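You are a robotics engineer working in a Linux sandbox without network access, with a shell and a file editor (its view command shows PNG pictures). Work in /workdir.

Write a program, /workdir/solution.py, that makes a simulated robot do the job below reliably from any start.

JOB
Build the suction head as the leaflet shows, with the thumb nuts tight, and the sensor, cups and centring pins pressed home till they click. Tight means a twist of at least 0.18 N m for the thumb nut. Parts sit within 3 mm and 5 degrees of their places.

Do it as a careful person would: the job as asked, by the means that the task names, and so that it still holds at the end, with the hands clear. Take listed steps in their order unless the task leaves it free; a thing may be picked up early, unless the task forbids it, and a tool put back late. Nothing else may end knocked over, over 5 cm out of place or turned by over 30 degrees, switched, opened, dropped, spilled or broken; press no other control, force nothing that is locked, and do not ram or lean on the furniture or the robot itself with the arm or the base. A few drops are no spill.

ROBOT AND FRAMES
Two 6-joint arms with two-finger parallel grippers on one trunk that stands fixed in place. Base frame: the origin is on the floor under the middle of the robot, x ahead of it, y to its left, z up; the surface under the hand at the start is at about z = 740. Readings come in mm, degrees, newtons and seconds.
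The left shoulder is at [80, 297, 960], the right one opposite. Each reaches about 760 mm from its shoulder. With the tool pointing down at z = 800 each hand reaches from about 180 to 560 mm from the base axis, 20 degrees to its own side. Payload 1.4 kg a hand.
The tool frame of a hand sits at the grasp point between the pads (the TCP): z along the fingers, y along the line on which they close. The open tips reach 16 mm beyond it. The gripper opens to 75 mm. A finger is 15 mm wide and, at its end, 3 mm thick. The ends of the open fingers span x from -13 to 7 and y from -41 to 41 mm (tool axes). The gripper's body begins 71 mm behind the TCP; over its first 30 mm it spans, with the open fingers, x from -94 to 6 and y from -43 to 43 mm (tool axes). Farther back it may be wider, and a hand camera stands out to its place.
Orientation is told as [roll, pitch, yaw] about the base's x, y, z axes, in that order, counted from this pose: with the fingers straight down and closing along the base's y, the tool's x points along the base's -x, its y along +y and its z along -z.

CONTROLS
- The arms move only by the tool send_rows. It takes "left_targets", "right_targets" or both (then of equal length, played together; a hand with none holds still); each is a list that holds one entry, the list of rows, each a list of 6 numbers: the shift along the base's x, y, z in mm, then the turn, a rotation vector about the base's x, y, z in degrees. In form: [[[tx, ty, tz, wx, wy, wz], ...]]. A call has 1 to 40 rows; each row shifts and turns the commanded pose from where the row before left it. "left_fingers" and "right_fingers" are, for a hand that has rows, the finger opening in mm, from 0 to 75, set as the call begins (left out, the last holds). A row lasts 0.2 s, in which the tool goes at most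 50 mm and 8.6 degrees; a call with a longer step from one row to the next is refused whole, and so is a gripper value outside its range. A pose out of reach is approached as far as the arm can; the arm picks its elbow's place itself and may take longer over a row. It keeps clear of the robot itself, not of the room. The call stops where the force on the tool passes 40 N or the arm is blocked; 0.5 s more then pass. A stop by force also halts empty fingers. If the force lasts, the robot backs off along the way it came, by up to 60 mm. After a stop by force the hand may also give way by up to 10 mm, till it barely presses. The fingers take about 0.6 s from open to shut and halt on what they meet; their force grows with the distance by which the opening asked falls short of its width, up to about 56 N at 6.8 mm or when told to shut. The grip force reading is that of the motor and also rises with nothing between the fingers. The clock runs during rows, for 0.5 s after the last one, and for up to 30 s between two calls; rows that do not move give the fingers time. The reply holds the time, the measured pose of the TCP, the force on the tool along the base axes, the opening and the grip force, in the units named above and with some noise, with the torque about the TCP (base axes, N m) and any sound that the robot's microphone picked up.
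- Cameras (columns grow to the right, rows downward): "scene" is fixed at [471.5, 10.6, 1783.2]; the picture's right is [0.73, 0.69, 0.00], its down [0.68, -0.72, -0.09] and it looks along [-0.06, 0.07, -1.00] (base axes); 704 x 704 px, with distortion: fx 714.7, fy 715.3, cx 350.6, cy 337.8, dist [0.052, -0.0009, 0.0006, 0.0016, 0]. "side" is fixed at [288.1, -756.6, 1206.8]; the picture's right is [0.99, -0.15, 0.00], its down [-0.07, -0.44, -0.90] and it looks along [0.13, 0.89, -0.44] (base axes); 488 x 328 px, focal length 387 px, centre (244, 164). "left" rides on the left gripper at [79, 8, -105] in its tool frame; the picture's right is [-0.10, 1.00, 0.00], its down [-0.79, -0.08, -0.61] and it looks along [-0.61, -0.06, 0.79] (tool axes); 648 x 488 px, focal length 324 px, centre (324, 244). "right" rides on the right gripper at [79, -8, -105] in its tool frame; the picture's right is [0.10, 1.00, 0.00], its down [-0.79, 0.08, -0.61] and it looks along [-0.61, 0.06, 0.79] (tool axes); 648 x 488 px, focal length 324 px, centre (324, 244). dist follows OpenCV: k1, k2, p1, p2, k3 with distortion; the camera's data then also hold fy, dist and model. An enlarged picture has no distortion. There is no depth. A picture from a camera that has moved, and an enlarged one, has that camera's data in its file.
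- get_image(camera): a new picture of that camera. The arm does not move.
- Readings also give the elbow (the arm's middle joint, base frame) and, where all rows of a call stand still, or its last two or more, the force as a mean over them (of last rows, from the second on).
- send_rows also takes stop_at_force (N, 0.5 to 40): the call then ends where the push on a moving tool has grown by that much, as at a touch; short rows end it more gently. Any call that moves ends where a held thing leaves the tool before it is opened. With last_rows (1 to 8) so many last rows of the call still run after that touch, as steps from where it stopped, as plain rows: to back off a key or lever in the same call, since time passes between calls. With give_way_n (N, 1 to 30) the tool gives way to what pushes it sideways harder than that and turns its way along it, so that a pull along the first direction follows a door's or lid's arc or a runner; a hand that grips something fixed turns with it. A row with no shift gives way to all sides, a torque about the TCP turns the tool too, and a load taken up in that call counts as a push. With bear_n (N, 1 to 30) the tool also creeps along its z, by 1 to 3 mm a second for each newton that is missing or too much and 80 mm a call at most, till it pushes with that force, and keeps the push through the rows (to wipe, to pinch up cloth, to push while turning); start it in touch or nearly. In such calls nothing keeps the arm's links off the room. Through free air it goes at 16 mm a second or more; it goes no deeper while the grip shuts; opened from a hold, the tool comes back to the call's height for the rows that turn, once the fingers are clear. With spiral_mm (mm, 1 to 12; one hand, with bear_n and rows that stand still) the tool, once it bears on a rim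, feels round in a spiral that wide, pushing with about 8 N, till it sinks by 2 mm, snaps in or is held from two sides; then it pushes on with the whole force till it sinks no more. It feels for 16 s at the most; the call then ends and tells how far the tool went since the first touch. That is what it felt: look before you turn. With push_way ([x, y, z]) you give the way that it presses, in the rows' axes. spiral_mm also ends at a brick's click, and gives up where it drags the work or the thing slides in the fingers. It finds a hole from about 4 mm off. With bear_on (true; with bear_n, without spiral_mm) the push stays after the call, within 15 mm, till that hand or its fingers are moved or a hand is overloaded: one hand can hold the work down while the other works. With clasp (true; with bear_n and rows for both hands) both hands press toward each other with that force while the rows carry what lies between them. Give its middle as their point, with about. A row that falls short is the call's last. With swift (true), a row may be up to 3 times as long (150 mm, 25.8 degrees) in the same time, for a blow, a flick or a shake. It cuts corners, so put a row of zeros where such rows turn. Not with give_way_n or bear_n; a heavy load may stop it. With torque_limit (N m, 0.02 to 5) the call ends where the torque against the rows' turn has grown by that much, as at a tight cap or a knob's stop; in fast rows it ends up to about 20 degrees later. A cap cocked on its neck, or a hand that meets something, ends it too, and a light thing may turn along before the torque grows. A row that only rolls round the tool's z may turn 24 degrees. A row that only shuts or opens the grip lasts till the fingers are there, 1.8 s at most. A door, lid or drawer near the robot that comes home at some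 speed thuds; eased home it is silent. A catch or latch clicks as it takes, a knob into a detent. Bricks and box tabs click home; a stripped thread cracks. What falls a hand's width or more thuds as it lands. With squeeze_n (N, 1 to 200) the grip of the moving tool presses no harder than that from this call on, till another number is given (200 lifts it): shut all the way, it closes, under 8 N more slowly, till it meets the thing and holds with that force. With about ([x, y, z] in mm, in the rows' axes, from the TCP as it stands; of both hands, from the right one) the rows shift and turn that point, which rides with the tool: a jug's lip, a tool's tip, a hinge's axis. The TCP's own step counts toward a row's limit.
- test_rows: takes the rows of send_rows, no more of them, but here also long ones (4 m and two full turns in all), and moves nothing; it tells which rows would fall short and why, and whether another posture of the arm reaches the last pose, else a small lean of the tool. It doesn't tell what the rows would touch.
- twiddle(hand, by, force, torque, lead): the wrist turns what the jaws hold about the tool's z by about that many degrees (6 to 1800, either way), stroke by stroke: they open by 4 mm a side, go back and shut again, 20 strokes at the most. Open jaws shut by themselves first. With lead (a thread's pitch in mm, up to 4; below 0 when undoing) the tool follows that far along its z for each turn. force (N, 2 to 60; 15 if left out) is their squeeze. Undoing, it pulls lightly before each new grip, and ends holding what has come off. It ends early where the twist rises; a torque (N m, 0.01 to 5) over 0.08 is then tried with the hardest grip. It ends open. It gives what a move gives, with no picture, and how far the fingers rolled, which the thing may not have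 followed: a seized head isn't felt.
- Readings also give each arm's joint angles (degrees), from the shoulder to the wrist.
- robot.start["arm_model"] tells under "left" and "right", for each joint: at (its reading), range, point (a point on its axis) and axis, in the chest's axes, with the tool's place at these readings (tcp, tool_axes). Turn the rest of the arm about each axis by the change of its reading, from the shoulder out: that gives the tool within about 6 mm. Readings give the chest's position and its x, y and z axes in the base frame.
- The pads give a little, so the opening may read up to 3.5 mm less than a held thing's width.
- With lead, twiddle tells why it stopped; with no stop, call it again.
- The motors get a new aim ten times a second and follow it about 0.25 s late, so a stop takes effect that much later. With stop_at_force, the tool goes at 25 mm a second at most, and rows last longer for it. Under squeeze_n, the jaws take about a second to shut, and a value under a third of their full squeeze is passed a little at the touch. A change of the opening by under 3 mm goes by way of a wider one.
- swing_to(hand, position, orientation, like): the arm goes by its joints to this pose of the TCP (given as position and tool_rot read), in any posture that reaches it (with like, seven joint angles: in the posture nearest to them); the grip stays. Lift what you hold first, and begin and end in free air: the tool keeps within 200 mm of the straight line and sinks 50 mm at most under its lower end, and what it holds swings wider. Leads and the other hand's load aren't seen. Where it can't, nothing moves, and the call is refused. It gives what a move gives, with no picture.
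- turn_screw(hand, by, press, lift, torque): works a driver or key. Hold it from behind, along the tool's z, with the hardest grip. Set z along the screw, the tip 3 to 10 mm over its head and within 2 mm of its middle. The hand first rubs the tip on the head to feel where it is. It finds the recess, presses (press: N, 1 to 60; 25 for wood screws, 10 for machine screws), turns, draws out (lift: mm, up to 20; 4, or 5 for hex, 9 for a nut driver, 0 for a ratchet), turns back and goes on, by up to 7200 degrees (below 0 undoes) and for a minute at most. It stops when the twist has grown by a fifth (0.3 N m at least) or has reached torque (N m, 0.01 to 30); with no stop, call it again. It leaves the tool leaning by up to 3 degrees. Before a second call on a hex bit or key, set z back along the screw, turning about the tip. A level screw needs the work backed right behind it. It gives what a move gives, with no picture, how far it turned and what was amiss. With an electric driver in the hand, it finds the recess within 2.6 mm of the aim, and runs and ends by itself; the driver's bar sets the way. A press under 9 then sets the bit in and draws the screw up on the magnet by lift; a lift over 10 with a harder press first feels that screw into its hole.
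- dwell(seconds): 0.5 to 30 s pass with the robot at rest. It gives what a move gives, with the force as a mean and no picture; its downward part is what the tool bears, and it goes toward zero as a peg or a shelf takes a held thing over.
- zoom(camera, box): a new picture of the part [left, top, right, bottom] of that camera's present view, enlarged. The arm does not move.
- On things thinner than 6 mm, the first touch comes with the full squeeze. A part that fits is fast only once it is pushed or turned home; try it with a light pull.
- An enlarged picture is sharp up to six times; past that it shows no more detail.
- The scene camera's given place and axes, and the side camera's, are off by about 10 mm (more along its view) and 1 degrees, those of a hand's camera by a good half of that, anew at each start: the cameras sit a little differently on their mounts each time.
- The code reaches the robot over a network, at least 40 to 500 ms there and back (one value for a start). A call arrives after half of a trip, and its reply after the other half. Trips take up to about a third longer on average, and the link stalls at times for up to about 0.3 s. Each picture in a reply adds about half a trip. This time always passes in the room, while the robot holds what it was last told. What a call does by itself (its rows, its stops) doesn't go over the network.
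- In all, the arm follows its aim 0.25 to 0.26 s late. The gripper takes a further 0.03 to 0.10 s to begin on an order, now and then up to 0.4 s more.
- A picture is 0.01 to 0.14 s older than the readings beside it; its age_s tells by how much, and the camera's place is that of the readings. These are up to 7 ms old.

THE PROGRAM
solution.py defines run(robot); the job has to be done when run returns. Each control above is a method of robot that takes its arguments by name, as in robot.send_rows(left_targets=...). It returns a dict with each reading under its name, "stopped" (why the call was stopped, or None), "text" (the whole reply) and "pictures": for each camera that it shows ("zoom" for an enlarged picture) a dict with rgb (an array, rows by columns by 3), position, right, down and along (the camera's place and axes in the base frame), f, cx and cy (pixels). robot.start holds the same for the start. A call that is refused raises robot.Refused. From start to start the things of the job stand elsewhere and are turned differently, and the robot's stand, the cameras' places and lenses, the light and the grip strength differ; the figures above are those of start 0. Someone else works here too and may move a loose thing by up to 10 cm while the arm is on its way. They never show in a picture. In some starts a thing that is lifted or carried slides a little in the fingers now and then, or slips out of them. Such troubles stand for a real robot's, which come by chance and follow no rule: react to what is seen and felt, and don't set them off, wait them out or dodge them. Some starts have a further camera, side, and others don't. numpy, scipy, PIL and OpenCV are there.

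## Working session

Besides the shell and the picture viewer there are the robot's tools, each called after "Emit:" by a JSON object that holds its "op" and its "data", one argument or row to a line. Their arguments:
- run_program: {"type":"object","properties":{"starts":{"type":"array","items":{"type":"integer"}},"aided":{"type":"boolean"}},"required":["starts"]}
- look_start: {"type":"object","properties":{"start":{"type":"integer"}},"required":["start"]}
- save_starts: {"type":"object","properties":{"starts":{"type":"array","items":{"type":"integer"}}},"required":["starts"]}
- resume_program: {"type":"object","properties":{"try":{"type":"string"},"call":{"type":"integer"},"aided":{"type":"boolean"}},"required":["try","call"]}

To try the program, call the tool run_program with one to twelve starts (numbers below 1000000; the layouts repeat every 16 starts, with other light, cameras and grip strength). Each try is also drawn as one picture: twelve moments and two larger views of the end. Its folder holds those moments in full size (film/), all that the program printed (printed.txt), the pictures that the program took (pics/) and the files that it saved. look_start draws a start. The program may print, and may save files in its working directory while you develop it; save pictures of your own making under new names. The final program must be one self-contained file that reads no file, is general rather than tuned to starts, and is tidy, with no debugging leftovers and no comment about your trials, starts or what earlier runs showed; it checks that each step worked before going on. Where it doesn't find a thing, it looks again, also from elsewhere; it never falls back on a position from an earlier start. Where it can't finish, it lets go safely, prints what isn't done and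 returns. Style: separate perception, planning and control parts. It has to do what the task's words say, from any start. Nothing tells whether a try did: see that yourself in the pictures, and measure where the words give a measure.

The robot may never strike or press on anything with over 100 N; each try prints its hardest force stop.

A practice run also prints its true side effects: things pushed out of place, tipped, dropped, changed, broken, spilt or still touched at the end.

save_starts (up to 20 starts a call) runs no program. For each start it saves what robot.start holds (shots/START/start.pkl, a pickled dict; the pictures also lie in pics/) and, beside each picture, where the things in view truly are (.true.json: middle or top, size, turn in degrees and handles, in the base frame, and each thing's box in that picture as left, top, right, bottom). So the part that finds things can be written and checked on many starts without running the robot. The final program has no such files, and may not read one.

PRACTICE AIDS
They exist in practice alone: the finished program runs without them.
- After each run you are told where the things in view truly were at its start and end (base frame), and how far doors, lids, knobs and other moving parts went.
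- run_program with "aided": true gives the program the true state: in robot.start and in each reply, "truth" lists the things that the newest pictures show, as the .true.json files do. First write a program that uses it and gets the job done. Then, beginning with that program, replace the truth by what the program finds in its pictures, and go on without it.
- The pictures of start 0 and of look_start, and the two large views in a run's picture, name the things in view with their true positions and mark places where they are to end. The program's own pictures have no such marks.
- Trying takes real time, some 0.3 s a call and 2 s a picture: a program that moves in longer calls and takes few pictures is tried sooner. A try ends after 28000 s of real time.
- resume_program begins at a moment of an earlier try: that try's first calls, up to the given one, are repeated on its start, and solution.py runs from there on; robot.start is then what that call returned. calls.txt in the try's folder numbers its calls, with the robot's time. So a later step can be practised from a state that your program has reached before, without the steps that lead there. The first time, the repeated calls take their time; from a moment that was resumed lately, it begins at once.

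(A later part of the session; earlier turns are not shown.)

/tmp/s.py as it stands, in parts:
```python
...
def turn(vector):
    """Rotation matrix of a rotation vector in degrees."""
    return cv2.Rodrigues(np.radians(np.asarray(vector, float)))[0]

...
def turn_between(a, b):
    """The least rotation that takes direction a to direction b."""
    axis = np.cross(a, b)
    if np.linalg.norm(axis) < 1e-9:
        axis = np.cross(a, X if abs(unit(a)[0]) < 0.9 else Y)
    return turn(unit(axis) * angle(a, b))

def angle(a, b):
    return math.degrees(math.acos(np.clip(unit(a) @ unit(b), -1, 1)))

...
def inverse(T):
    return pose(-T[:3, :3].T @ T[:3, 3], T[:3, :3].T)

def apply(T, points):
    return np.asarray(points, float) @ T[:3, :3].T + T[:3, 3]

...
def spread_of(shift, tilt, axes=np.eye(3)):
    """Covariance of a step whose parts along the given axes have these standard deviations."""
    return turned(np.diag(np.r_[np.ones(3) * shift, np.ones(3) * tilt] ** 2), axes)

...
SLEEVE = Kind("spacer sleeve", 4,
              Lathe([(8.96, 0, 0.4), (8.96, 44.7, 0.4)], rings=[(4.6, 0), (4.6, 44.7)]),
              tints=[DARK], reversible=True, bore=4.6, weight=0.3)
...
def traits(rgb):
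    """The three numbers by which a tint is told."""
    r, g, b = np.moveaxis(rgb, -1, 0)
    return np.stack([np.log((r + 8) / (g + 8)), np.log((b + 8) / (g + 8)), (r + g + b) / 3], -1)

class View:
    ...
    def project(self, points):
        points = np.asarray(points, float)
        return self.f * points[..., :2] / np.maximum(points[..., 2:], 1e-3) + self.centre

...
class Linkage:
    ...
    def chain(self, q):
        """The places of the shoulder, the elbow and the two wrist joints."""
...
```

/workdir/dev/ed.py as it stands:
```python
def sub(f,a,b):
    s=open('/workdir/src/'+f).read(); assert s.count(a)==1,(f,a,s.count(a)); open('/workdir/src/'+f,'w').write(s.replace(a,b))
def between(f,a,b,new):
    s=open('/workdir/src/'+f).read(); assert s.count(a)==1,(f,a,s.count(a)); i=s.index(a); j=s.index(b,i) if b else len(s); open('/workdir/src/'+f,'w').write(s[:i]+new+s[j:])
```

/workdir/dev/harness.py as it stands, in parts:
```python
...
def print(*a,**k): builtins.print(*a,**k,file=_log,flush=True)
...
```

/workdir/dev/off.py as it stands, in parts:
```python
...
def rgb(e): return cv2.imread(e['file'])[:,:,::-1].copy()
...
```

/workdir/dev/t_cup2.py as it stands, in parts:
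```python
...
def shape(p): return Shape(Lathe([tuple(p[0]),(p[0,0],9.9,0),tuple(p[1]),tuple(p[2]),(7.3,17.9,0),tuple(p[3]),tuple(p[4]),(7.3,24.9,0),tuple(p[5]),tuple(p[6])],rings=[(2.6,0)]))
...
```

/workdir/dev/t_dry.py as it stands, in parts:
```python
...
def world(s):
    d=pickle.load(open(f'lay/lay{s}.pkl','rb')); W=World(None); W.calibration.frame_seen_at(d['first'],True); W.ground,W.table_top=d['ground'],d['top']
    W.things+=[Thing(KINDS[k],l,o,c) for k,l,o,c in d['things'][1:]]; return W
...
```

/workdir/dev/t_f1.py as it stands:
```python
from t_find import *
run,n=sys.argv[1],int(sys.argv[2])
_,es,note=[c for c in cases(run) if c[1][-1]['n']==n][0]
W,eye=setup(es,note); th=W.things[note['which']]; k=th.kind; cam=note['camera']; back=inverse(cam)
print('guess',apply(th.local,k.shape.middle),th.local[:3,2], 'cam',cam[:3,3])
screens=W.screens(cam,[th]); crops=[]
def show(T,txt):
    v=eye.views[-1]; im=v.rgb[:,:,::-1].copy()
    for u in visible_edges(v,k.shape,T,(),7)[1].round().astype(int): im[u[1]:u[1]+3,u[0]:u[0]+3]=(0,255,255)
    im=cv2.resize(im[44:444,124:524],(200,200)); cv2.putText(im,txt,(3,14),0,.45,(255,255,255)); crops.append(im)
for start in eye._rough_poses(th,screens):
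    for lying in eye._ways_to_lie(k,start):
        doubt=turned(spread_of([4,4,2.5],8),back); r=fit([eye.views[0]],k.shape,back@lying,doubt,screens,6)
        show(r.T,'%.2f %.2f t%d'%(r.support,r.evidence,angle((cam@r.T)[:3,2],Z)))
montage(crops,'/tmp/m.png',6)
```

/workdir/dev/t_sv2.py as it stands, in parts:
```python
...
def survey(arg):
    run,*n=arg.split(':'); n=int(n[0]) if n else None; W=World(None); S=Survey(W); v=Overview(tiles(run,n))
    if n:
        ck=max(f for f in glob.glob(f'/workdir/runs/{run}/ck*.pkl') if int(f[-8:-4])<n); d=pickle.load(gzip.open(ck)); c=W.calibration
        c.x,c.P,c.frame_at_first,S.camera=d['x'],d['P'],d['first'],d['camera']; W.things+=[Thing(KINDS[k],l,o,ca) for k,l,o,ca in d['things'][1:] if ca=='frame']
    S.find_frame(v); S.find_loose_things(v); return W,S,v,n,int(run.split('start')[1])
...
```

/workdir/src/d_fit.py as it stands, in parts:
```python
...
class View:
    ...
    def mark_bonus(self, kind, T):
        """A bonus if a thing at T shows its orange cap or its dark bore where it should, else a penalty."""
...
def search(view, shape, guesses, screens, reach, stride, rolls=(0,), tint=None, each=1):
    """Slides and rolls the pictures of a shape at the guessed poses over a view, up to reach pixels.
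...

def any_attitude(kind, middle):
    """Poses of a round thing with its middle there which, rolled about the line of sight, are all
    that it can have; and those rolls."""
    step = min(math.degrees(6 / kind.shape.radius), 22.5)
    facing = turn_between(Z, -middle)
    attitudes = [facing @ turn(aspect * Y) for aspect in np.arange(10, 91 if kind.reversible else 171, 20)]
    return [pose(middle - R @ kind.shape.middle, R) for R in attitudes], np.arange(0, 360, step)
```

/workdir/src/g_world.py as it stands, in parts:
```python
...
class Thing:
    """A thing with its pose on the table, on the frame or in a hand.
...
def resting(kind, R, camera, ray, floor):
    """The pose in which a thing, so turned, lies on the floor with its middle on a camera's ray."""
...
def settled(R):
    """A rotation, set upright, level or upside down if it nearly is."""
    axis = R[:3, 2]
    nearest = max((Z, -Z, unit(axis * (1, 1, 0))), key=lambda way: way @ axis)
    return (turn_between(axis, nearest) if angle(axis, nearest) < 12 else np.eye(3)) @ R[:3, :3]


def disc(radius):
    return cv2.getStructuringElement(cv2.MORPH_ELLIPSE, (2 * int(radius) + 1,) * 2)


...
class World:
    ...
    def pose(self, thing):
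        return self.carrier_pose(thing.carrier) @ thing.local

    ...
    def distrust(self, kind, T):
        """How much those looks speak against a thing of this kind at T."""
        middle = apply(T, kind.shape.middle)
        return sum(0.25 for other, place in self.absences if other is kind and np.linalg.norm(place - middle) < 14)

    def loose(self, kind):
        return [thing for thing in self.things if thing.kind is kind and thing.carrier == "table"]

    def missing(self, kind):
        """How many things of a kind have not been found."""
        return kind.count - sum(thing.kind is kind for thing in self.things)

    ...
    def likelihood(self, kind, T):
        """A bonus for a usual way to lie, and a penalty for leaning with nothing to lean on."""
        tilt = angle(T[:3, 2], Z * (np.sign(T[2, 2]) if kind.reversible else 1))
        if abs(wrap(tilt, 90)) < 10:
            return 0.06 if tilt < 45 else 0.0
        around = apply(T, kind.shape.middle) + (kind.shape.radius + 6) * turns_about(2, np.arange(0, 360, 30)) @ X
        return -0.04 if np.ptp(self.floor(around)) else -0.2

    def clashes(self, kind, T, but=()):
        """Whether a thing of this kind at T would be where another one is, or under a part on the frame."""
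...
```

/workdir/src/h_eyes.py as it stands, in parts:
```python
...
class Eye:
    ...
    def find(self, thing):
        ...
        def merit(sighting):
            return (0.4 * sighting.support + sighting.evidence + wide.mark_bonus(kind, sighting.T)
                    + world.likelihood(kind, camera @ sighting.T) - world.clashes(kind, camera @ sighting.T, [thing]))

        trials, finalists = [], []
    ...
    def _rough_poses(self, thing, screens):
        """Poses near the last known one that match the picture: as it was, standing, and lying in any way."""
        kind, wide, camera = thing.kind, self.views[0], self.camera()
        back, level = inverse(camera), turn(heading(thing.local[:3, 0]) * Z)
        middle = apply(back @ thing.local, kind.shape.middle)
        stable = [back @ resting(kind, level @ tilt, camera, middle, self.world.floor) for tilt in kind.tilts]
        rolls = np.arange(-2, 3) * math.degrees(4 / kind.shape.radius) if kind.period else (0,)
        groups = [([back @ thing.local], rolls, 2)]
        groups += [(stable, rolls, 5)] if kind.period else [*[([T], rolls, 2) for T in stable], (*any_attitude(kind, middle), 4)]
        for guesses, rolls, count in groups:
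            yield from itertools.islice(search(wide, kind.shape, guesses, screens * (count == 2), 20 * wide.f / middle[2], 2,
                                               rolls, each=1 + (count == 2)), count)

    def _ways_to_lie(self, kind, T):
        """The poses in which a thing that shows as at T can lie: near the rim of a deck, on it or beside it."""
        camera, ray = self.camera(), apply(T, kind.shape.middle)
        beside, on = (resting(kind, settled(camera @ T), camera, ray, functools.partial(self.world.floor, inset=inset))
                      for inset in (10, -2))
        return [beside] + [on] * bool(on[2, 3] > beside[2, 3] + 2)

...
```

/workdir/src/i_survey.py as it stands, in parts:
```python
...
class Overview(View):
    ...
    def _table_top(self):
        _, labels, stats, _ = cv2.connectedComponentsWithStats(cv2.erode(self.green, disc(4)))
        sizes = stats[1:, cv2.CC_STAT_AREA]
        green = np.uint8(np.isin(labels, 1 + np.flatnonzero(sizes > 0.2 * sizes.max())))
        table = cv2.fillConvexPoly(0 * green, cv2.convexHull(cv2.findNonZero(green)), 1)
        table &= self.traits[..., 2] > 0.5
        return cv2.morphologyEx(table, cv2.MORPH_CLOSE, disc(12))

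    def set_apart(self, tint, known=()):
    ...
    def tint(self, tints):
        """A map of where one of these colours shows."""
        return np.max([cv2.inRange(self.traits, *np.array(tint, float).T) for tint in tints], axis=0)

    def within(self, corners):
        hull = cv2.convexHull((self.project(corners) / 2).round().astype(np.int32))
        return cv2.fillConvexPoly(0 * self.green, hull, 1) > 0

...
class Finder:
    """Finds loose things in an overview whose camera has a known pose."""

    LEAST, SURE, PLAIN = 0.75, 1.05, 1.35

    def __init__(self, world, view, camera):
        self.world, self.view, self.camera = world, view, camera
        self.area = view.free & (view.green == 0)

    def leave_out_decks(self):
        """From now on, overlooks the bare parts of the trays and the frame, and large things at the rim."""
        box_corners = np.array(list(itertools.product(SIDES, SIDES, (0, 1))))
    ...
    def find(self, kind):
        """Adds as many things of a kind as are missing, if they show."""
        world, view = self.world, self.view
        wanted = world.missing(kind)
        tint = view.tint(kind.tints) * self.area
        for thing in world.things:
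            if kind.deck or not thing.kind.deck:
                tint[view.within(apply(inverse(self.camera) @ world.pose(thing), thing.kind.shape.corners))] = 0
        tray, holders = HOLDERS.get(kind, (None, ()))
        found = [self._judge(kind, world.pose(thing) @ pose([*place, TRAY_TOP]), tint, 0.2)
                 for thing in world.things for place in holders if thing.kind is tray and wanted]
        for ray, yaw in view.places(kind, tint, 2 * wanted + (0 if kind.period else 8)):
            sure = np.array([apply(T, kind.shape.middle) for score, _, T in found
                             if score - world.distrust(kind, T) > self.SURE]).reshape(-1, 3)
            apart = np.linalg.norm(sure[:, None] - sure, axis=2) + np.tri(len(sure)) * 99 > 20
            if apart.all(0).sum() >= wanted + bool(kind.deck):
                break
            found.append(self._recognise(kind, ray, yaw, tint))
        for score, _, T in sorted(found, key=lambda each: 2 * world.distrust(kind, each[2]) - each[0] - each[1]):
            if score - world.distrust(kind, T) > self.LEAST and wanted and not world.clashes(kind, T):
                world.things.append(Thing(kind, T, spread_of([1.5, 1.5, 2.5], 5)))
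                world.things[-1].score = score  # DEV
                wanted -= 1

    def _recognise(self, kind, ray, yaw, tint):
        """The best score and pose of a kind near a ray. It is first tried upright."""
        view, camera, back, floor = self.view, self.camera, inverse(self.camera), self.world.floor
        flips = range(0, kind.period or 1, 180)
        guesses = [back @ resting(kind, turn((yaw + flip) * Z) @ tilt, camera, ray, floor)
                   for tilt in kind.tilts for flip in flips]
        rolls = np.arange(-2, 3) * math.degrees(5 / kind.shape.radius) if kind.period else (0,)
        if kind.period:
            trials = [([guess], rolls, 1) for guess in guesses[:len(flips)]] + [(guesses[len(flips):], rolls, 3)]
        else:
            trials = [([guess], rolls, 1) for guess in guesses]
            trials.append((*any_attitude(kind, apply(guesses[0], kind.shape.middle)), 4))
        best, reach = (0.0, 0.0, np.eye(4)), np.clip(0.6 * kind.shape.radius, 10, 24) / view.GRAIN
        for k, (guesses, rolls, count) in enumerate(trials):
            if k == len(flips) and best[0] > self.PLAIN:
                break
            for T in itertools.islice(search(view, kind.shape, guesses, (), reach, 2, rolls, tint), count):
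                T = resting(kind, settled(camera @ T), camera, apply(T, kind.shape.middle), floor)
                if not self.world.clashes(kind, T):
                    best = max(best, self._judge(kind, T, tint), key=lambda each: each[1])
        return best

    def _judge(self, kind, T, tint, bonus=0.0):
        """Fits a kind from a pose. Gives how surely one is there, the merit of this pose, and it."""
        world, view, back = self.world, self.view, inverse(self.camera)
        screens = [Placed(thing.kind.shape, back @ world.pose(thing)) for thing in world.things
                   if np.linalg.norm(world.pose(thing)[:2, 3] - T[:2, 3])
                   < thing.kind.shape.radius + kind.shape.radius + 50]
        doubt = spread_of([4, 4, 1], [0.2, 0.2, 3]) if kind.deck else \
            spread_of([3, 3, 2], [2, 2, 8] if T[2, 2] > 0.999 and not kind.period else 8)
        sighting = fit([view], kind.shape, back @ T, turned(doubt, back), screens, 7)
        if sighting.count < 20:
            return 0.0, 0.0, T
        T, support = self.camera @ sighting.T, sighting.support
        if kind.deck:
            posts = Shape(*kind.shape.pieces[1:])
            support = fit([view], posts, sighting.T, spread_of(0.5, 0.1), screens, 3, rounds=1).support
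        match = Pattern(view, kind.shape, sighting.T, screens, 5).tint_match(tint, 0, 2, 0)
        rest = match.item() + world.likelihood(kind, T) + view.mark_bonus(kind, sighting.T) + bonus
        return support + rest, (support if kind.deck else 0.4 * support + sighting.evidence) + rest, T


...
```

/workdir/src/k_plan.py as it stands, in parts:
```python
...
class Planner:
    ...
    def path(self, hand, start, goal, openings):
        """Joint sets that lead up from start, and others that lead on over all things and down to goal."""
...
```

```bash
cd /workdir/dev && python3 - <<'E'
from ed import *
sub('h_eyes.py','''            return (0.4 * sighting.support + sighting.evidence + wide.mark_bonus(kind, sighting.T)
                    + world.likelihood(kind, camera @ sighting.T) - world.clashes(kind, camera @ sighting.T, [thing]))
''','''            T = camera @ sighting.T
            return (0.4 * sighting.support + sighting.evidence + wide.mark_bonus(kind, sighting.T)
                    + world.likelihood(kind, T) - world.clashes(kind, T, world.loose(kind)))
''')
between('h_eyes.py','''        groups = [([back @ thing.local], rolls, 2)]''','''    def _ways_to_lie(''','''        reach = 22 * wide.f / middle[2]
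        for T in [back @ thing.local] + ([] if kind.period else stable):
            yield from itertools.islice(search(wide, kind.shape, [T], screens, reach, 2, rolls, each=2), 2)
        if kind.period:
            yield from itertools.islice(search(wide, kind.shape, stable, (), reach, 2, rolls), 5)
        else:
            yield from in_any_attitude(wide, kind, middle, reach)

''')
between('d_fit.py','def any_attitude(kind, middle):',None,'''def in_any_attitude(view, kind, middle, reach, tint=None):
    """For each aspect that a round thing near a point can show, the pose in which it matches best."""
    rolls = np.arange(0, 360, min(math.degrees(6 / kind.shape.radius), 22.5))
    for aspect in np.arange(10, 91 if kind.reversible else 171, 20):
        R = turn_between(Z, -middle) @ turn(aspect * Y)
        guess = pose(middle - R @ kind.shape.middle, R)
        yield from itertools.islice(search(view, kind.shape, [guess], (), reach, 2, rolls, tint), 1)
''')
between('i_survey.py','''        if kind.period:
            trials = [([guess], rolls, 1)''','''    def _judge(self''','''        best, reach = (0.0, 0.0, np.eye(4)), np.clip(0.6 * kind.shape.radius, 10, 24) / view.GRAIN

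        def matches(poses_to_try, count):
            return itertools.islice(search(view, kind.shape, poses_to_try, (), reach, 2, rolls, tint), count)

        upright, tilted = guesses[:len(flips)], guesses[len(flips):]
        otherwise = matches(tilted, 3) if kind.period else itertools.chain(
            matches(tilted, 1), in_any_attitude(view, kind, apply(upright[0], kind.shape.middle), reach, tint))
        for starts in (itertools.chain(*[matches([guess], 1) for guess in upright]), otherwise):
            for T in starts if best[0] <= self.PLAIN else ():
                T = resting(kind, settled(camera @ T), camera, apply(T, kind.shape.middle), floor)
                if not self.world.clashes(kind, T):
                    best = max(best, self._judge(kind, T, tint), key=lambda each: each[1])
        return best

''')
sub('i_survey.py','''        for score, _, T in sorted(found, key=lambda each: 2 * world.distrust(kind, each[2]) - each[0] - each[1]):
            if score - world.distrust(kind, T) > self.LEAST and wanted and not world.clashes(kind, T):
                world.things.append(Thing(kind, T, spread_of([1.5, 1.5, 2.5], 5)))
                world.things[-1].score = score  # DEV
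                wanted -= 1
''','''        taken = np.zeros(tint.shape, bool)
        for score, _, T in sorted(found, key=lambda each: 2 * world.distrust(kind, each[2]) - each[0] - each[1]):
            if score - world.distrust(kind, T) > self.LEAST and world.missing(kind) and not world.clashes(kind, T):
                outline = self._outline(kind, T)
                if (taken & outline).sum() < 0.5 * outline.sum():
                    world.things.append(Thing(kind, T, spread_of([1.5, 1.5, 2.5], 5)))
                    world.things[-1].score = score  # DEV
                    taken |= outline

    def _outline(self, kind, T):
        return self.view.within(apply(inverse(self.camera) @ T, kind.shape.corners))
''')
sub('i_survey.py','tint[view.within(apply(inverse(self.camera) @ world.pose(thing), thing.kind.shape.corners))] = 0','tint[self._outline(thing.kind, world.pose(thing))] = 0')
E
python3 t_f1.py 023_start114 890; (python3 t_sv2.py 023_start114:836 023_start126 023_start126:115 023_start119:228 023_start119:1231 023_start123 023_start113 023_start114 023_start116 > /tmp/a.txt 2>&1 & python3 t_sv2.py 023_start117 023_start119 023_start120 023_start121 023_start124 023_start127 021_start110 021_start103 021_start111 > /tmp/b.txt 2>&1; wait); cat /tmp/a.txt /tmp/b.txt
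```

```text
guess [ 365.9 -128.5  754.4] [-0. -0.  1.] cam [ 245.7 -190.6  858.8]
023_start114:836 33s n 23 err [0] low [(1.05, 'on cup'), (1.2, 'r tray')] odd [(' cup', 93)]
023_start126 47s n 23 err [6.8 8.2] low [(0.82, 'mb nut'), (0.87, 'mb nut')] odd [(' cup', 87), (' nut', 176)]
023_start126:115 35s n 23 err [0] low [(0.8, 'sleeve'), (0.84, 'mb nut')] odd [(' cup', 87), (' nut', 176), (' nut', 51), ('eeve', 94)]
023_start119:228 23s n 23 err [0] low [(1.12, 'r tray'), (1.17, 'on cup')] odd [(' cup', 180), ('eeve', 89)]
023_start119:1231 25s n 23 err [0] low [(0.79, 'mb nut'), (1.13, 'r tray')] odd [(' cup', 180), (' nut', 95)]
023_start123 22s n 23 err [1.9 1.9] low [(0.85, 'n tray'), (1.1, 'r tray')] odd [(' nut', 135), (' nut', 132), ('eeve', 91)]
023_start113 26s n 23 err [4.1 4.2] low [(1.0, 'n tray'), (1.07, 'r tray')] odd []
023_start114 24s n 23 err [3.2 4.5] low [(1.17, 'r tray'), (1.19, 'p rail')] odd []
023_start116 28s n 23 err [2.7 2.8] low [(1.09, 'r tray'), (1.14, 'n tray')] odd [(' cup', 179), ('eeve', 94), ('eeve', 93)]
023_start117 40s n 23 err [1.7 1.8] low [(1.15, 'mb nut'), (1.17, 'r tray')] odd [('eeve', 90)]
023_start119 30s n 23 err [1.6 2.3] low [(1.07, 'r tray'), (1.18, ' block')] odd [('lock', 171), (' cup', 180), ('eeve', 83)]
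023_start120 25s n 23 err [1.6 2.3] low [(1.06, 'r tray'), (1.19, 'p rail')] odd [(' cup', 179)]
023_start121 31s n 23 err [2.4 2.5] low [(1.07, ' block'), (1.15, 'r tray')] odd []
023_start124 22s n 23 err [2.3 2.3] low [(1.03, 'n tray'), (1.04, ' block')] odd [('eeve', 90)]
023_start127 26s n 23 err [3.3 3.5] low [(1.01, 'r tray'), (1.12, 'p rail')] odd [(' cup', 89)]
021_start110 35s n 23 err [156.3 315.6] low [(0.89, 'sleeve'), (1.05, 'sleeve')] odd [(' cup', 91), (' nut', 62), (' nut', 83), ('eeve', 88), ('eeve', 86), ('eeve', 60)]
021_start103 30s n 23 err [2.5 2.8] low [(0.95, 'r tray'), (1.07, 'n tray')] odd [('lock', 167), (' cup', 179), ('eeve', 82)]
021_start111 35s n 23 err [3.7 3.8] low [(1.02, 'n tray'), (1.06, ' block')] odd [(' cup', 89)]
```

```bash
cd /workdir/dev && python3 t_sv2.py 021_start110 023_start126:115 023_start126; grep SURVEY ../runs/021_start110/log.txt | head -2
```

```text
021_start110 33s n 23 err [156.3 315.6] low [(0.89, 'sleeve'), (1.05, 'sleeve')] odd [(' cup', 91), (' nut', 62), (' nut', 83), ('eeve', 88), ('eeve', 86), ('eeve', 60)]
023_start126:115 39s n 23 err [0] low [(0.8, 'sleeve'), (0.84, 'mb nut')] odd [(' cup', 87), (' nut', 176), (' nut', 51), ('eeve', 94)]
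023_start126 35s n 23 err [6.8 8.2] low [(0.82, 'mb nut'), (0.87, 'mb nut')] odd [(' cup', 87), (' nut', 176)]
SURVEY 13 23 [493.3 110.6 740. ] [(1.05, 'sensor tray'), (1.06, 'pin tray')]
SURVEY 103 23 [494.2 109.9 740. ] [(1.06, 'pin tray'), (1.08, 'suction cup')]
```

View /tmp/m.png

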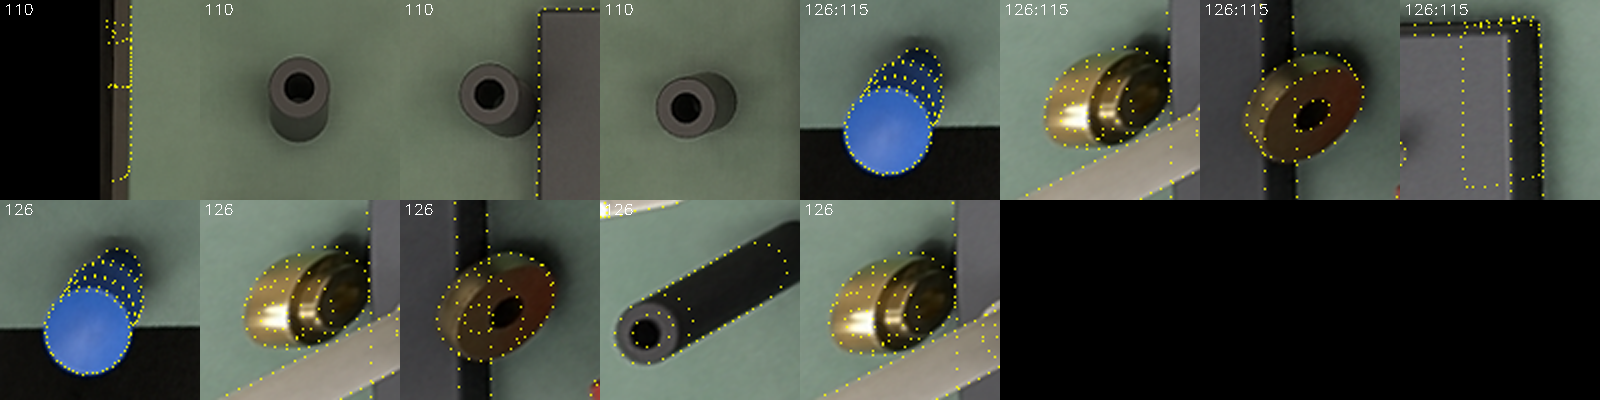

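```bash
cd /workdir/dev && cat > /tmp/q.py <<'E'
import sys; sys.path.insert(0,'/workdir/dev')
from t_sv2 import *
old=Finder._recognise
def rec(s,kind,ray,yaw,tint):
    r=old(s,kind,ray,yaw,tint)
    if kind is SLEEVE:
        print(s.view.project(ray).round(), round(r[0],2),round(r[1],2),r[2][:3,3],round(angle(r[2][:3,2],Z)))
        im=s.view.rgb[::2,::2,::-1].copy(); im[tint>0]=(255,0,255); im[~s.view.free]//=3; cv2.imwrite('/tmp/m.png',im)
    return r
Finder._recognise=rec
survey(sys.argv[1])
E
python3 /tmp/q.py 021_start110
```

```text
[656. 548.] 0.86 0.64 [495.5 186.3 763.6] 91
[ 0. 90.] 1.08 0.86 [702.7 581.1 748.1] 88
[324. 704.] 1.22 1.0 [367.9 375.1 752.1] 1
[  0. 130.] 1.05 0.82 [678.3 581.7 747.4] 87
[  0. 200.] 1.02 0.79 [662.6 581.5 748.7] 90
[  0. 258.] 0.89 0.65 [605.9 582.5 747.2] 60
[  0. 162.] 0.85 0.62 [681.4 581.3 747.4] 46
[  0. 226.] 1.05 0.83 [631.8 582.4 747.1] 86
```

View /tmp/m.png

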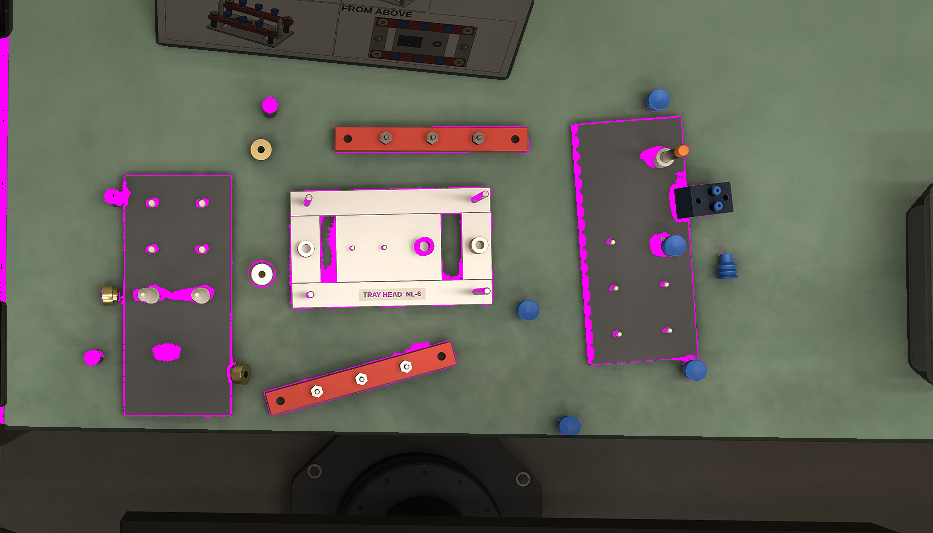

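```bash
cd /workdir/dev && python3 - <<'E'
from ed import *
sub('i_survey.py','''        table = cv2.fillConvexPoly(0 * green, cv2.convexHull(cv2.findNonZero(green)), 1)
        table &= self.traits[..., 2] > 0.5
        return cv2.morphologyEx(table, cv2.MORPH_CLOSE, disc(12))
''','''        hull = cv2.fillConvexPoly(0 * green, cv2.convexHull(cv2.findNonZero(green)), 1)
        return hull & cv2.morphologyEx(hull & (self.traits[..., 2] > 0.5), cv2.MORPH_CLOSE, disc(12))
''')
sub('i_survey.py','LEAST, SURE, PLAIN = 0.75, 1.05, 1.35','LEAST, SURE, PLAIN = 0.75, 1.15, 1.35')
E
R=($(ls ../runs | grep '^02[013]_')); echo ${#R[@]}; (timeout 560 python3 t_sv2.py ${R[@]:0:17} > /tmp/a.txt 2>&1 & timeout 560 python3 t_sv2.py ${R[@]:17} > /tmp/b.txt 2>&1; wait); cat /tmp/a.txt /tmp/b.txt | sed "s/[' ]//g; s/_start/ /" | cut -c1-130
```

```text
34
```

```bash
cd /workdir/dev && R=($(ls ../runs | grep '^02[013]_')); export OMP_NUM_THREADS=1 OPENBLAS_NUM_THREADS=1; (nohup python3 -u t_sv2.py ${R[@]:0:17} > /tmp/a.txt 2>&1 &) ; (nohup python3 -u t_sv2.py ${R[@]:17} > /tmp/b.txt 2>&1 &) ; cd ..; cat b.sh; cat src/a_head.py; cat src/b_geom.py
```

```text
#!/bin/bash
# b.sh [dev files...] : builds solution.py
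cd /workdir; for f in src/*.py; do cat $f; echo; done | cat -s > /tmp/s.py
python3 - "$@" <<'P'
import sys,re
s=''.join(open(f).read().rstrip('\n')+'\n\n\n' for f in sorted(__import__('glob').glob('/workdir/src/*.py'))).rstrip('\n')+'\n'
for f in sys.argv[1:]: s+=open('/workdir/dev/'+f+'.py').read()
compile(s,'solution.py','exec'); open('/workdir/solution.py','w').write(s)
P
"""Builds the suction head of the leaflet with two arms.

The parts of this file, in order: geometry, the shapes of the things, perception, the model of
the arms, planning, control, and the job itself. Lengths are in mm and angles in degrees.
Poses are 4 x 4 matrices.
"""
import contextlib
import functools
import itertools
import math

import cv2
import numpy as np
from scipy.optimize import linear_sum_assignment
from scipy.spatial import ConvexHull
from scipy.spatial.transform import Rotation

# ======================================================================================
# Geometry
# ======================================================================================

X, Y, Z = np.eye(3)


def unit(v):
    v = np.asarray(v, float)
    return v / max(np.linalg.norm(v), 1e-12)


def turn(vector):
    """Rotation matrix of a rotation vector in degrees."""
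    return cv2.Rodrigues(np.radians(np.asarray(vector, float)))[0]


def turn_vector(R):
    return Rotation.from_matrix(R[:3, :3]).as_rotvec(degrees=True)


def turn_between(a, b):
    """The least rotation that takes direction a to direction b."""
    axis = np.cross(a, b)
    if np.linalg.norm(axis) < 1e-9:
        axis = np.cross(a, X if abs(unit(a)[0]) < 0.9 else Y)
    return turn(unit(axis) * angle(a, b))


def angle(a, b):
    return math.degrees(math.acos(np.clip(unit(a) @ unit(b), -1, 1)))


def heading(v):
    return math.degrees(math.atan2(v[1], v[0]))


def wrap(degrees, period=360.0):
    return (degrees + period / 2) % period - period / 2


def pose(p=(0, 0, 0), R=None):
    T = np.eye(4)
    T[:3, 3] = p
    if R is not None:
        T[:3, :3] = R[:3, :3]
    return T


def inverse(T):
    return pose(-T[:3, :3].T @ T[:3, 3], T[:3, :3].T)


def apply(T, points):
    return np.asarray(points, float) @ T[:3, :3].T + T[:3, 3]


def shifted(T, by):
    return pose(T[:3, 3] + by, T)


def nudged(T, step, about=None):
    """T after a shift step[:3] and a turn step[3:] about a point (its own origin if none)."""
    about = T[:3, 3] if about is None else about
    R = turn(step[3:])
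    return pose(R @ (T[:3, 3] - about) + about + step[:3], R @ T[:3, :3])


def step_between(A, B, about=None):
    """The step for which nudged(A, step, about) is B."""
    about = A[:3, 3] if about is None else about
    D = B @ inverse(A)
    return np.r_[apply(D, about) - about, turn_vector(D)]


def cross_matrix(v):
    return np.array([[0, -v[2], v[1]], [v[2], 0, -v[0]], [-v[1], v[0], 0]])


def lever(offset):
    """Maps a step about one point to the same step about a point that much farther on."""
    J = np.eye(6)
    J[:3, 3:] = -cross_matrix(offset) * math.pi / 180
    return J


def turned(covariance, R):
    """The covariance of a step, told in other axes."""
    both = np.kron(np.eye(2), R[:3, :3])
    return both @ covariance @ both.T


def spread_of(shift, tilt, axes=np.eye(3)):
    """Covariance of a step whose parts along the given axes have these standard deviations."""
    return turned(np.diag(np.r_[np.ones(3) * shift, np.ones(3) * tilt] ** 2), axes)


class Lathe:
    """A body of revolution about z.

    The profile lists (radius, z) from the bottom up, with a third number where that corner is
    chamfered by so much. A chamfer of zero marks a soft bend, which shows only as an outline.
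    rings are further circles that can be seen on it.
    """

    def __init__(self, profile, at=(0, 0, 0), rings=(), drawn=True):
        self.at, self.drawn = np.array(at, float), drawn
        self.rings = [(ring, "always", None) for ring in rings]
        bends = np.array([(0, profile[0][1]), *[p[:2] for p in profile], (0, profile[-1][1])], float)
        outline = []
        for before, bend, after, (_, _, *chamfer) in zip(bends, bends[1:], bends[2:], profile):
            ways = np.array([unit(bend - before), unit(after - bend)])
            if not chamfer or not chamfer[0]:
                outline.append(bend)
                self.rings.append((bend, "outline" if chamfer else "always", ways))
                continue
            low, high = bend - chamfer[0] * ways[0], bend + chamfer[0] * ways[1]
            outline += [low, high]
            self.rings += [(low, "outline", np.array([ways[0], unit(high - low)])),
                           (high, "outline", np.array([unit(high - low), ways[1]])),
                           ((low + high) / 2, "crease", ways)]
        self.profile = np.array(outline)
        low, high = self.profile[:-1], self.profile[1:]
        walls = high[:, 1] > low[:, 1]
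        self.r0, self.z0, self.z1 = low[walls, 0], low[walls, 1], high[walls, 1]
        self.slope = (high[walls, 0] - self.r0) / (self.z1 - self.z0)
        ring = np.array([[math.cos(a), math.sin(a), 0] for a in np.arange(12) * math.pi / 6])
        self.corners = np.vstack([ring * r + z * Z for r, z in bends[1:-1]]) + self.at

    def edges(self, eye, spacing):
        """Points on the rims and on the outline as seen from eye, with their tangents."""
        points, tangents = [], []
        e = eye - self.at
        for (r, z), shows, ways in self.rings:
            a = np.arange(max(10, int(2 * math.pi * r / spacing)))
            cos, sin = np.cos(2 * math.pi / len(a) * a), np.sin(2 * math.pi / len(a) * a)
            if shows != "always":
                below, above = ways[:, 1:] * (e[0] * cos + e[1] * sin - r) - ways[:, :1] * (e[2] - z)
                keep = below * above < 0 if shows == "outline" \
                    else np.minimum(below, above) > 0.25 * np.linalg.norm(e)
                cos, sin = cos[keep], sin[keep]
            points.append(np.array([r * cos, r * sin, z + 0 * cos]).T)
            tangents.append(np.array([-sin, cos, 0 * cos]).T)
        for r, z0, z1, slope in zip(self.r0, self.z0, self.z1, self.slope):
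            cosine = (r + slope * (e[2] - z0)) / max(math.hypot(e[0], e[1]), 1e-6)
            count = int((z1 - z0) / spacing + 0.5)
            if abs(cosine) > 0.97 or not count:
                continue
            rise = (np.arange(count) + 0.5) / count * (z1 - z0)
            for side in (-1, 1):
                a = math.atan2(e[1], e[0]) + side * math.acos(cosine)
                out = np.array([math.cos(a), math.sin(a), 0])
                points.append(np.outer(r + slope * rise, out) + np.outer(z0 + rise, Z))
                tangents.append(np.tile(unit(slope * out + Z), (count, 1)))
        return np.vstack(points) + self.at, np.vstack(tangents)

    def hides(self, eye, points, grow):
        """Which sight lines from eye to the points pass through the body, grown by so much."""
        e = eye - self.at
        d = points - eye
        dz = np.where(np.abs(d[:, 2]) < 1e-6, 1e-6, d[:, 2])[:, None]
        ta, tb = (self.z0 - grow - e[2]) / dz, (self.z1 + grow - e[2]) / dz
        t0, t1 = np.maximum(np.minimum(ta, tb), 0), np.minimum(np.maximum(ta, tb), 1)
        r, dr = self.r0 + grow + self.slope * (e[2] - self.z0), self.slope * dz
        a = (d[:, :2] ** 2).sum(1)[:, None] - dr ** 2
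        b = (d[:, :2] @ e[:2])[:, None] - r * dr
        c = e[:2] @ e[:2] - r ** 2
        middle = np.clip(-b / np.where(a > 1e-9, a, 1e-9), t0, t1)
        least = np.minimum.reduce([(a * t + 2 * b) * t + c for t in (t0, t1, middle)])
        return ((t0 < t1) & (least < 0)).any(1)

    def skin(self, spacing):
        """Points all over the surface."""
        outline = np.vstack([(0, self.profile[0, 1]), self.profile, (0, self.profile[-1, 1])])
        points = []
        for a, b in zip(outline, outline[1:]):
            for r, z in np.linspace(a, b, int(np.linalg.norm(b - a) / spacing) + 2)[:-1]:
                around = np.linspace(0, 2 * math.pi, int(2 * math.pi * r / spacing) + 2)[:-1]
                points.append(np.c_[r * np.cos(around), r * np.sin(around), z + 0 * around])
        return np.vstack(points) + self.at

    def distance(self, points):
        """Distance of points from the body, roughly; below zero inside it."""
        p = points - self.at
        z = np.clip(p[:, 2:], self.z0, self.z1)
        out = np.hypot(p[:, :1], p[:, 1:2]) - self.r0 - self.slope * (z - self.z0)
        return np.where(out > 0, np.hypot(out, p[:, 2:] - z),
                        np.where(z == p[:, 2:], out, np.abs(p[:, 2:] - z))).min(1)


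class Solid:
    """The convex hull of some corners."""

    def __init__(self, corners, lines=None, drawn=True):
        hull = ConvexHull(corners)
        self.corners = hull.points[hull.vertices]
        self.planes = np.unique(hull.equations.round(5), axis=0)
        self.faces = hull.points[hull.simplices]
        self.drawn = drawn
        if lines is None:
            lines = [hull.points[np.delete(face, k)]
                     for i, face in enumerate(hull.simplices) for k, j in enumerate(hull.neighbors[i])
                     if i < j and hull.equations[i, :3] @ hull.equations[j, :3] < 0.9]
        self.lines = np.array(lines, float)

    def edges(self, eye, spacing):
        points, tangents = [], []
        for a, b in self.lines:
            count = max(1, int(np.linalg.norm(b - a) / spacing / 1.5))
            points.append(a + np.outer((np.arange(count) + 0.5) / count, b - a))
            tangents.append(np.tile(unit(b - a), (count, 1)))
        return np.vstack(points), np.vstack(tangents)

    def hides(self, eye, points, grow):
        height = self.planes[:, :3] @ eye + self.planes[:, 3] - grow
        rate = (points - eye) @ self.planes[:, :3].T
        t = -height / np.where(np.abs(rate) < 1e-9, 1e-9, rate)
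        enter = np.where(rate < 0, t, 0).max(1)
        leave = np.where(rate >= 0, t, 1).min(1)
        return np.maximum(enter, 0) < np.minimum(leave, 1)

    def skin(self, spacing):
        points = []
        for face in self.faces:
            sides = np.linalg.norm(np.roll(face, 1, 0) - np.roll(face, 2, 0), axis=1)
            apex, b, c = np.roll(face, -sides.argmin(), 0)
            for share in np.linspace(0, 1, int(sides.max() / spacing) + 2):
                count = int(share * sides.min() / spacing) + 2
                points.append(apex + share * (np.linspace(b, c, count) - apex))
        return np.vstack(points)

    def distance(self, points):
        return (points @ self.planes[:, :3].T + self.planes[:, 3]).max(1)


def box(xs, ys, zs, **more):
    return Solid(list(itertools.product(xs, ys, zs)), **more)


class Placed:
    """A shape at some pose, as a piece of a larger one."""

    drawn = True

    def __init__(self, shape, T):
        self.shape, self.T, self.back = shape, T, inverse(T)
        self.corners = apply(T, shape.corners)

    def edges(self, eye, spacing):
        points, tangents = self.shape.edges(apply(self.back, eye), spacing)
        return apply(self.T, points), tangents @ self.back[:3, :3]

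    def hides(self, eye, points, grow):
        return self.shape.hides(apply(self.back, eye), apply(self.back, points), grow)

    def distance(self, points):
        return self.shape.distance(apply(self.back, points))


class Shape:
    """A rigid body made of pieces."""

    drawn = True

    def __init__(self, *pieces):
        self.pieces = pieces
        self.corners = np.vstack([piece.corners for piece in pieces])
        self.middle = (self.corners.min(0) + self.corners.max(0)) / 2
        self.radius = np.linalg.norm(self.corners - self.middle, axis=1).max()
        self._skins = {}

    def skin(self, spacing):
        """Points on the surface, about so far apart; the corners are among them."""
        if spacing not in self._skins:
            points = np.vstack([piece.skin(spacing) for piece in self.pieces])
            points = points[self.distance(points) > -0.5]
            points = points[np.argsort(-np.linalg.norm(points - self.middle, axis=1))]
            _, first = np.unique((points / (0.8 * spacing)).round(), axis=0, return_index=True)
            self._skins[spacing] = points[first]
        return self._skins[spacing]

    def edges(self, eye, spacing):
        found = [piece.edges(eye, spacing) for piece in self.pieces if piece.drawn]
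        return np.vstack([f[0] for f in found]), np.vstack([f[1] for f in found])

    def hides(self, eye, points, grow=-0.15):
        hidden = np.zeros(len(points), bool)
        d = points - eye
        t = np.clip(d @ (self.middle - eye) / (d * d).sum(1), 0, 1)
        near = np.linalg.norm(eye + d * t[:, None] - self.middle, axis=1) < self.radius + 3
        if near.any():
            hidden[near] = np.any([piece.hides(eye, points[near], grow) for piece in self.pieces], 0)
        return hidden

    def distance(self, points):
        return np.min([piece.distance(points) for piece in self.pieces], 0)
```

```bash
cd /workdir; cat /tmp/a.txt | tail -40; cat /tmp/b.txt | tail -40; ps aux | grep t_sv2 | head
```

```text
agent    11293 10.0  0.0   4320  2648 ?        S    17:37   0:00 grep t_sv2
```

```bash
cd /workdir; cat b.sh; wc -l src/*; grep -n "# DEV" src/* | head -80; awk 'length>120 {print FILENAME": "FNR": "length}' src/*
```

```text
#!/bin/bash
# b.sh [dev files...] : builds solution.py
cd /workdir; for f in src/*.py; do cat $f; echo; done | cat -s > /tmp/s.py
python3 - "$@" <<'P'
import sys,re
s=''.join(open(f).read().rstrip('\n')+'\n\n\n' for f in sorted(__import__('glob').glob('/workdir/src/*.py'))).rstrip('\n')+'\n'
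for f in sys.argv[1:]: s+=open('/workdir/dev/'+f+'.py').read()
compile(s,'solution.py','exec'); open('/workdir/solution.py','w').write(s)
P
    17 src/a_head.py
   298 src/b_geom.py
   146 src/c_shapes.py
   246 src/d_fit.py
   180 src/f_arm.py
   190 src/g_world.py
   209 src/h_eyes.py
   272 src/i_survey.py
   291 src/k_plan.py
   239 src/l_route.py
   235 src/m_control.py
   198 src/n_skills.py
   124 src/o_nuts.py
   395 src/p_job.py
  3040 total
src/h_eyes.py:83:        print('  mount', round(found.support, 2), step_between(T, found.T))  # DEV
src/h_eyes.py:100:            print('  frame moved?', round(found.support, 2), round(other.support, 2))  # DEV
src/h_eyes.py:106:        before = world.carrier_pose(self.hand)  # DEV
src/h_eyes.py:110:        print('  frame', round(found.support, 2), found.count, 'tool', step_between(before, world.carrier_pose(self.hand)), 'place', self.calibration.x[6:9])  # DEV
src/h_eyes.py:123:        before = thing.local  # DEV
src/h_eyes.py:130:        print('  sight', thing.kind.name, round(found.support, 2), found.count, step_between(before, thing.local, apply(before, shape.middle)), 'along %.1f' % (step_between(T, found.T, about)[:3] @ unit(about)), 'sd', np.sqrt(np.diag(thing.doubt)))  # DEV
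src/h_eyes.py:167:            print('  not found', kind.name, [(round(w, 2), round(f.support, 2)) for w, f in finalists])  # DEV
src/h_eyes.py:169:        print('  find', kind.name, round(found.support, 2), found.count, [(round(t[0], 2), round(angle((camera @ t[1].T)[:3, 2], Z))) for t in finalists], 'was', round(angle(thing.local[:3, 2], Z)), 'off', apply(camera, found.about) - apply(thing.local, kind.shape.middle))  # DEV
src/h_eyes.py:170:        self.last = worth, found.support, [round(t[0], 2) for t in finalists]  # DEV
src/h_eyes.py:206:        before = self.world.carrier_pose(self.hand)  # DEV
src/h_eyes.py:209:        print('  learnt', step_between(before, self.world.carrier_pose(self.hand)), 'rest', apply(self.camera(), found.about)[2].round(1), apply(lying, kind.shape.middle)[2].round(1))  # DEV
src/i_survey.py:143:                    world.things[-1].score = score  # DEV
src/i_survey.py:231:        print('  scene frame', round(best.support, 2))  # DEV
src/m_control.py:128:        print('   go', ((self.q - last) * 100).round(), (lead * 100).round(), step_between(self.links.pose(last), self.links.pose(self.q))[:3])  # DEV
src/m_control.py:130:            print('  resync', ((self.q - last) * 100).round())  # DEV
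src/m_control.py:229:            print('   trim', miss.round(2), (need * 100).round(), ((self.q - q) * 100).round())  # DEV
src/n_skills.py:51:        overlay(eye, [self.part, world.frame, base], 'seat')  # DEV
src/n_skills.py:54:        print('  misses', self.misses().round(2).tolist(), 'tilt', round(angle(self.world.pose(self.part)[:3, 2], self.home()[:3, 2]), 1))  # DEV
src/n_skills.py:74:        print('  dipped', round(off, 2), (self.misses() - mouth * Z).round(2).tolist())  # DEV
src/n_skills.py:86:        print('  pushed', (self.misses() - mouth * Z).round(2).tolist())  # DEV
src/n_skills.py:89:            print('  wiggled', (self.misses() - mouth * Z).round(2).tolist())  # DEV
src/n_skills.py:130:            print('  slid', self.misses().round(1).tolist(), self.arm.sounds)  # DEV
src/n_skills.py:135:                    print('  wiggled', self.misses().round(1).tolist())  # DEV
src/n_skills.py:150:                print('  pressed', force, self.misses().round(1).tolist(), self.arm.body.readings[self.arm.hand + '_wrist_force'], self.arm.sounds)  # DEV
src/n_skills.py:156:        print('  pulled', round(self.height() - low, 2), self.arm.sounds, self.arm.body.readings[self.arm.hand + '_wrist_force'])  # DEV
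src/n_skills.py:195:    overlay(arm.eye, [part, world.frame], 'done')  # DEV
src/n_skills.py:197:    print('  inspect', seen, heights.round(2).tolist(), 'tilt', round(angle(part.local[:3, 2], home[:3, 2]), 1))  # DEV
src/o_nuts.py:27:        print('  turned', degrees, (self.misses() - self.seat.depth * Z).round(2).tolist(), arm.sounds)  # DEV
src/o_nuts.py:90:        print(' stroke', round(degrees), ran, ((self.arm.aim - self.arm.q) * 10).round(), round(self.height(), 2), self.arm.sounds, self.arm.body.readings['time_s'])  # DEV
src/o_nuts.py:103:            print(' tighten', round(self.turned() - before, 2), ((self.arm.aim - self.arm.q) * 10).round(), self.arm.body.readings[self.arm.hand + '_ft_torque'], self.arm.sounds)  # DEV
src/p_job.py:54:        survey_overlay(self, view)  # DEV
src/p_job.py:68:                overlay(arm.eye, [self.world.frame], 'cal')  # DEV
src/p_job.py:115:        print('ROUTE', self.route.part.kind.name, self.route.part.local[:3, 3], self.route.seat.local[:3, 3], leg.hand, round(leg.cost, 1), self.world.body.readings['time_s'])  # DEV
src/p_job.py:126:            overlay(arm.eye, [part], 'find')  # DEV
src/p_job.py:135:            print('  take', leg.hand, round(leg.cost, 1), change, 'slant', leg.slant, 'open', leg.opening)  # DEV
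src/p_job.py:160:        print('  grip', width, step_between(leg.tool, inverse(reached)), step_between(inverse(reached), arm.tool))  # DEV
src/p_job.py:203:                overlay(taker.eye, [part], 'hand')  # DEV
src/p_job.py:220:        print(' LEG', leg.action, round(leg.cost, 1), self.world.body.readings['time_s'])  # DEV
src/p_job.py:244:            say('  trouble at the seat', repr(sys.exc_info()[1])[:90])  # DEV
src/p_job.py:273:        print('SEAT', seat.kind.name, round(height, 1), seat.done, arm.sounds, round(arm.body.readings['time_s']))  # DEV
src/p_job.py:280:            say('  doubt', seat.kind.name, self.robot.n)  # DEV
src/p_job.py:305:        print('SCREW', hand, round(cost, 2), degrees, round(angle(first[:3, 2], -Z)))  # DEV
src/p_job.py:355:                checkpoint(self)  # DEV
src/p_job.py:359:                report(self, mishap)  # DEV
src/h_eyes.py: 110: 164
src/h_eyes.py: 130: 255
src/h_eyes.py: 169: 280
src/h_eyes.py: 209: 190
src/i_survey.py: 245: 124
src/k_plan.py: 225: 123
src/l_route.py: 182: 124
src/l_route.py: 236: 125
src/m_control.py: 128: 150
src/n_skills.py: 54: 145
src/n_skills.py: 150: 154
src/n_skills.py: 156: 136
src/o_nuts.py: 90: 172
src/o_nuts.py: 103: 185
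src/p_job.py: 115: 182
src/p_job.py: 160: 121
src/p_job.py: 273: 121
```

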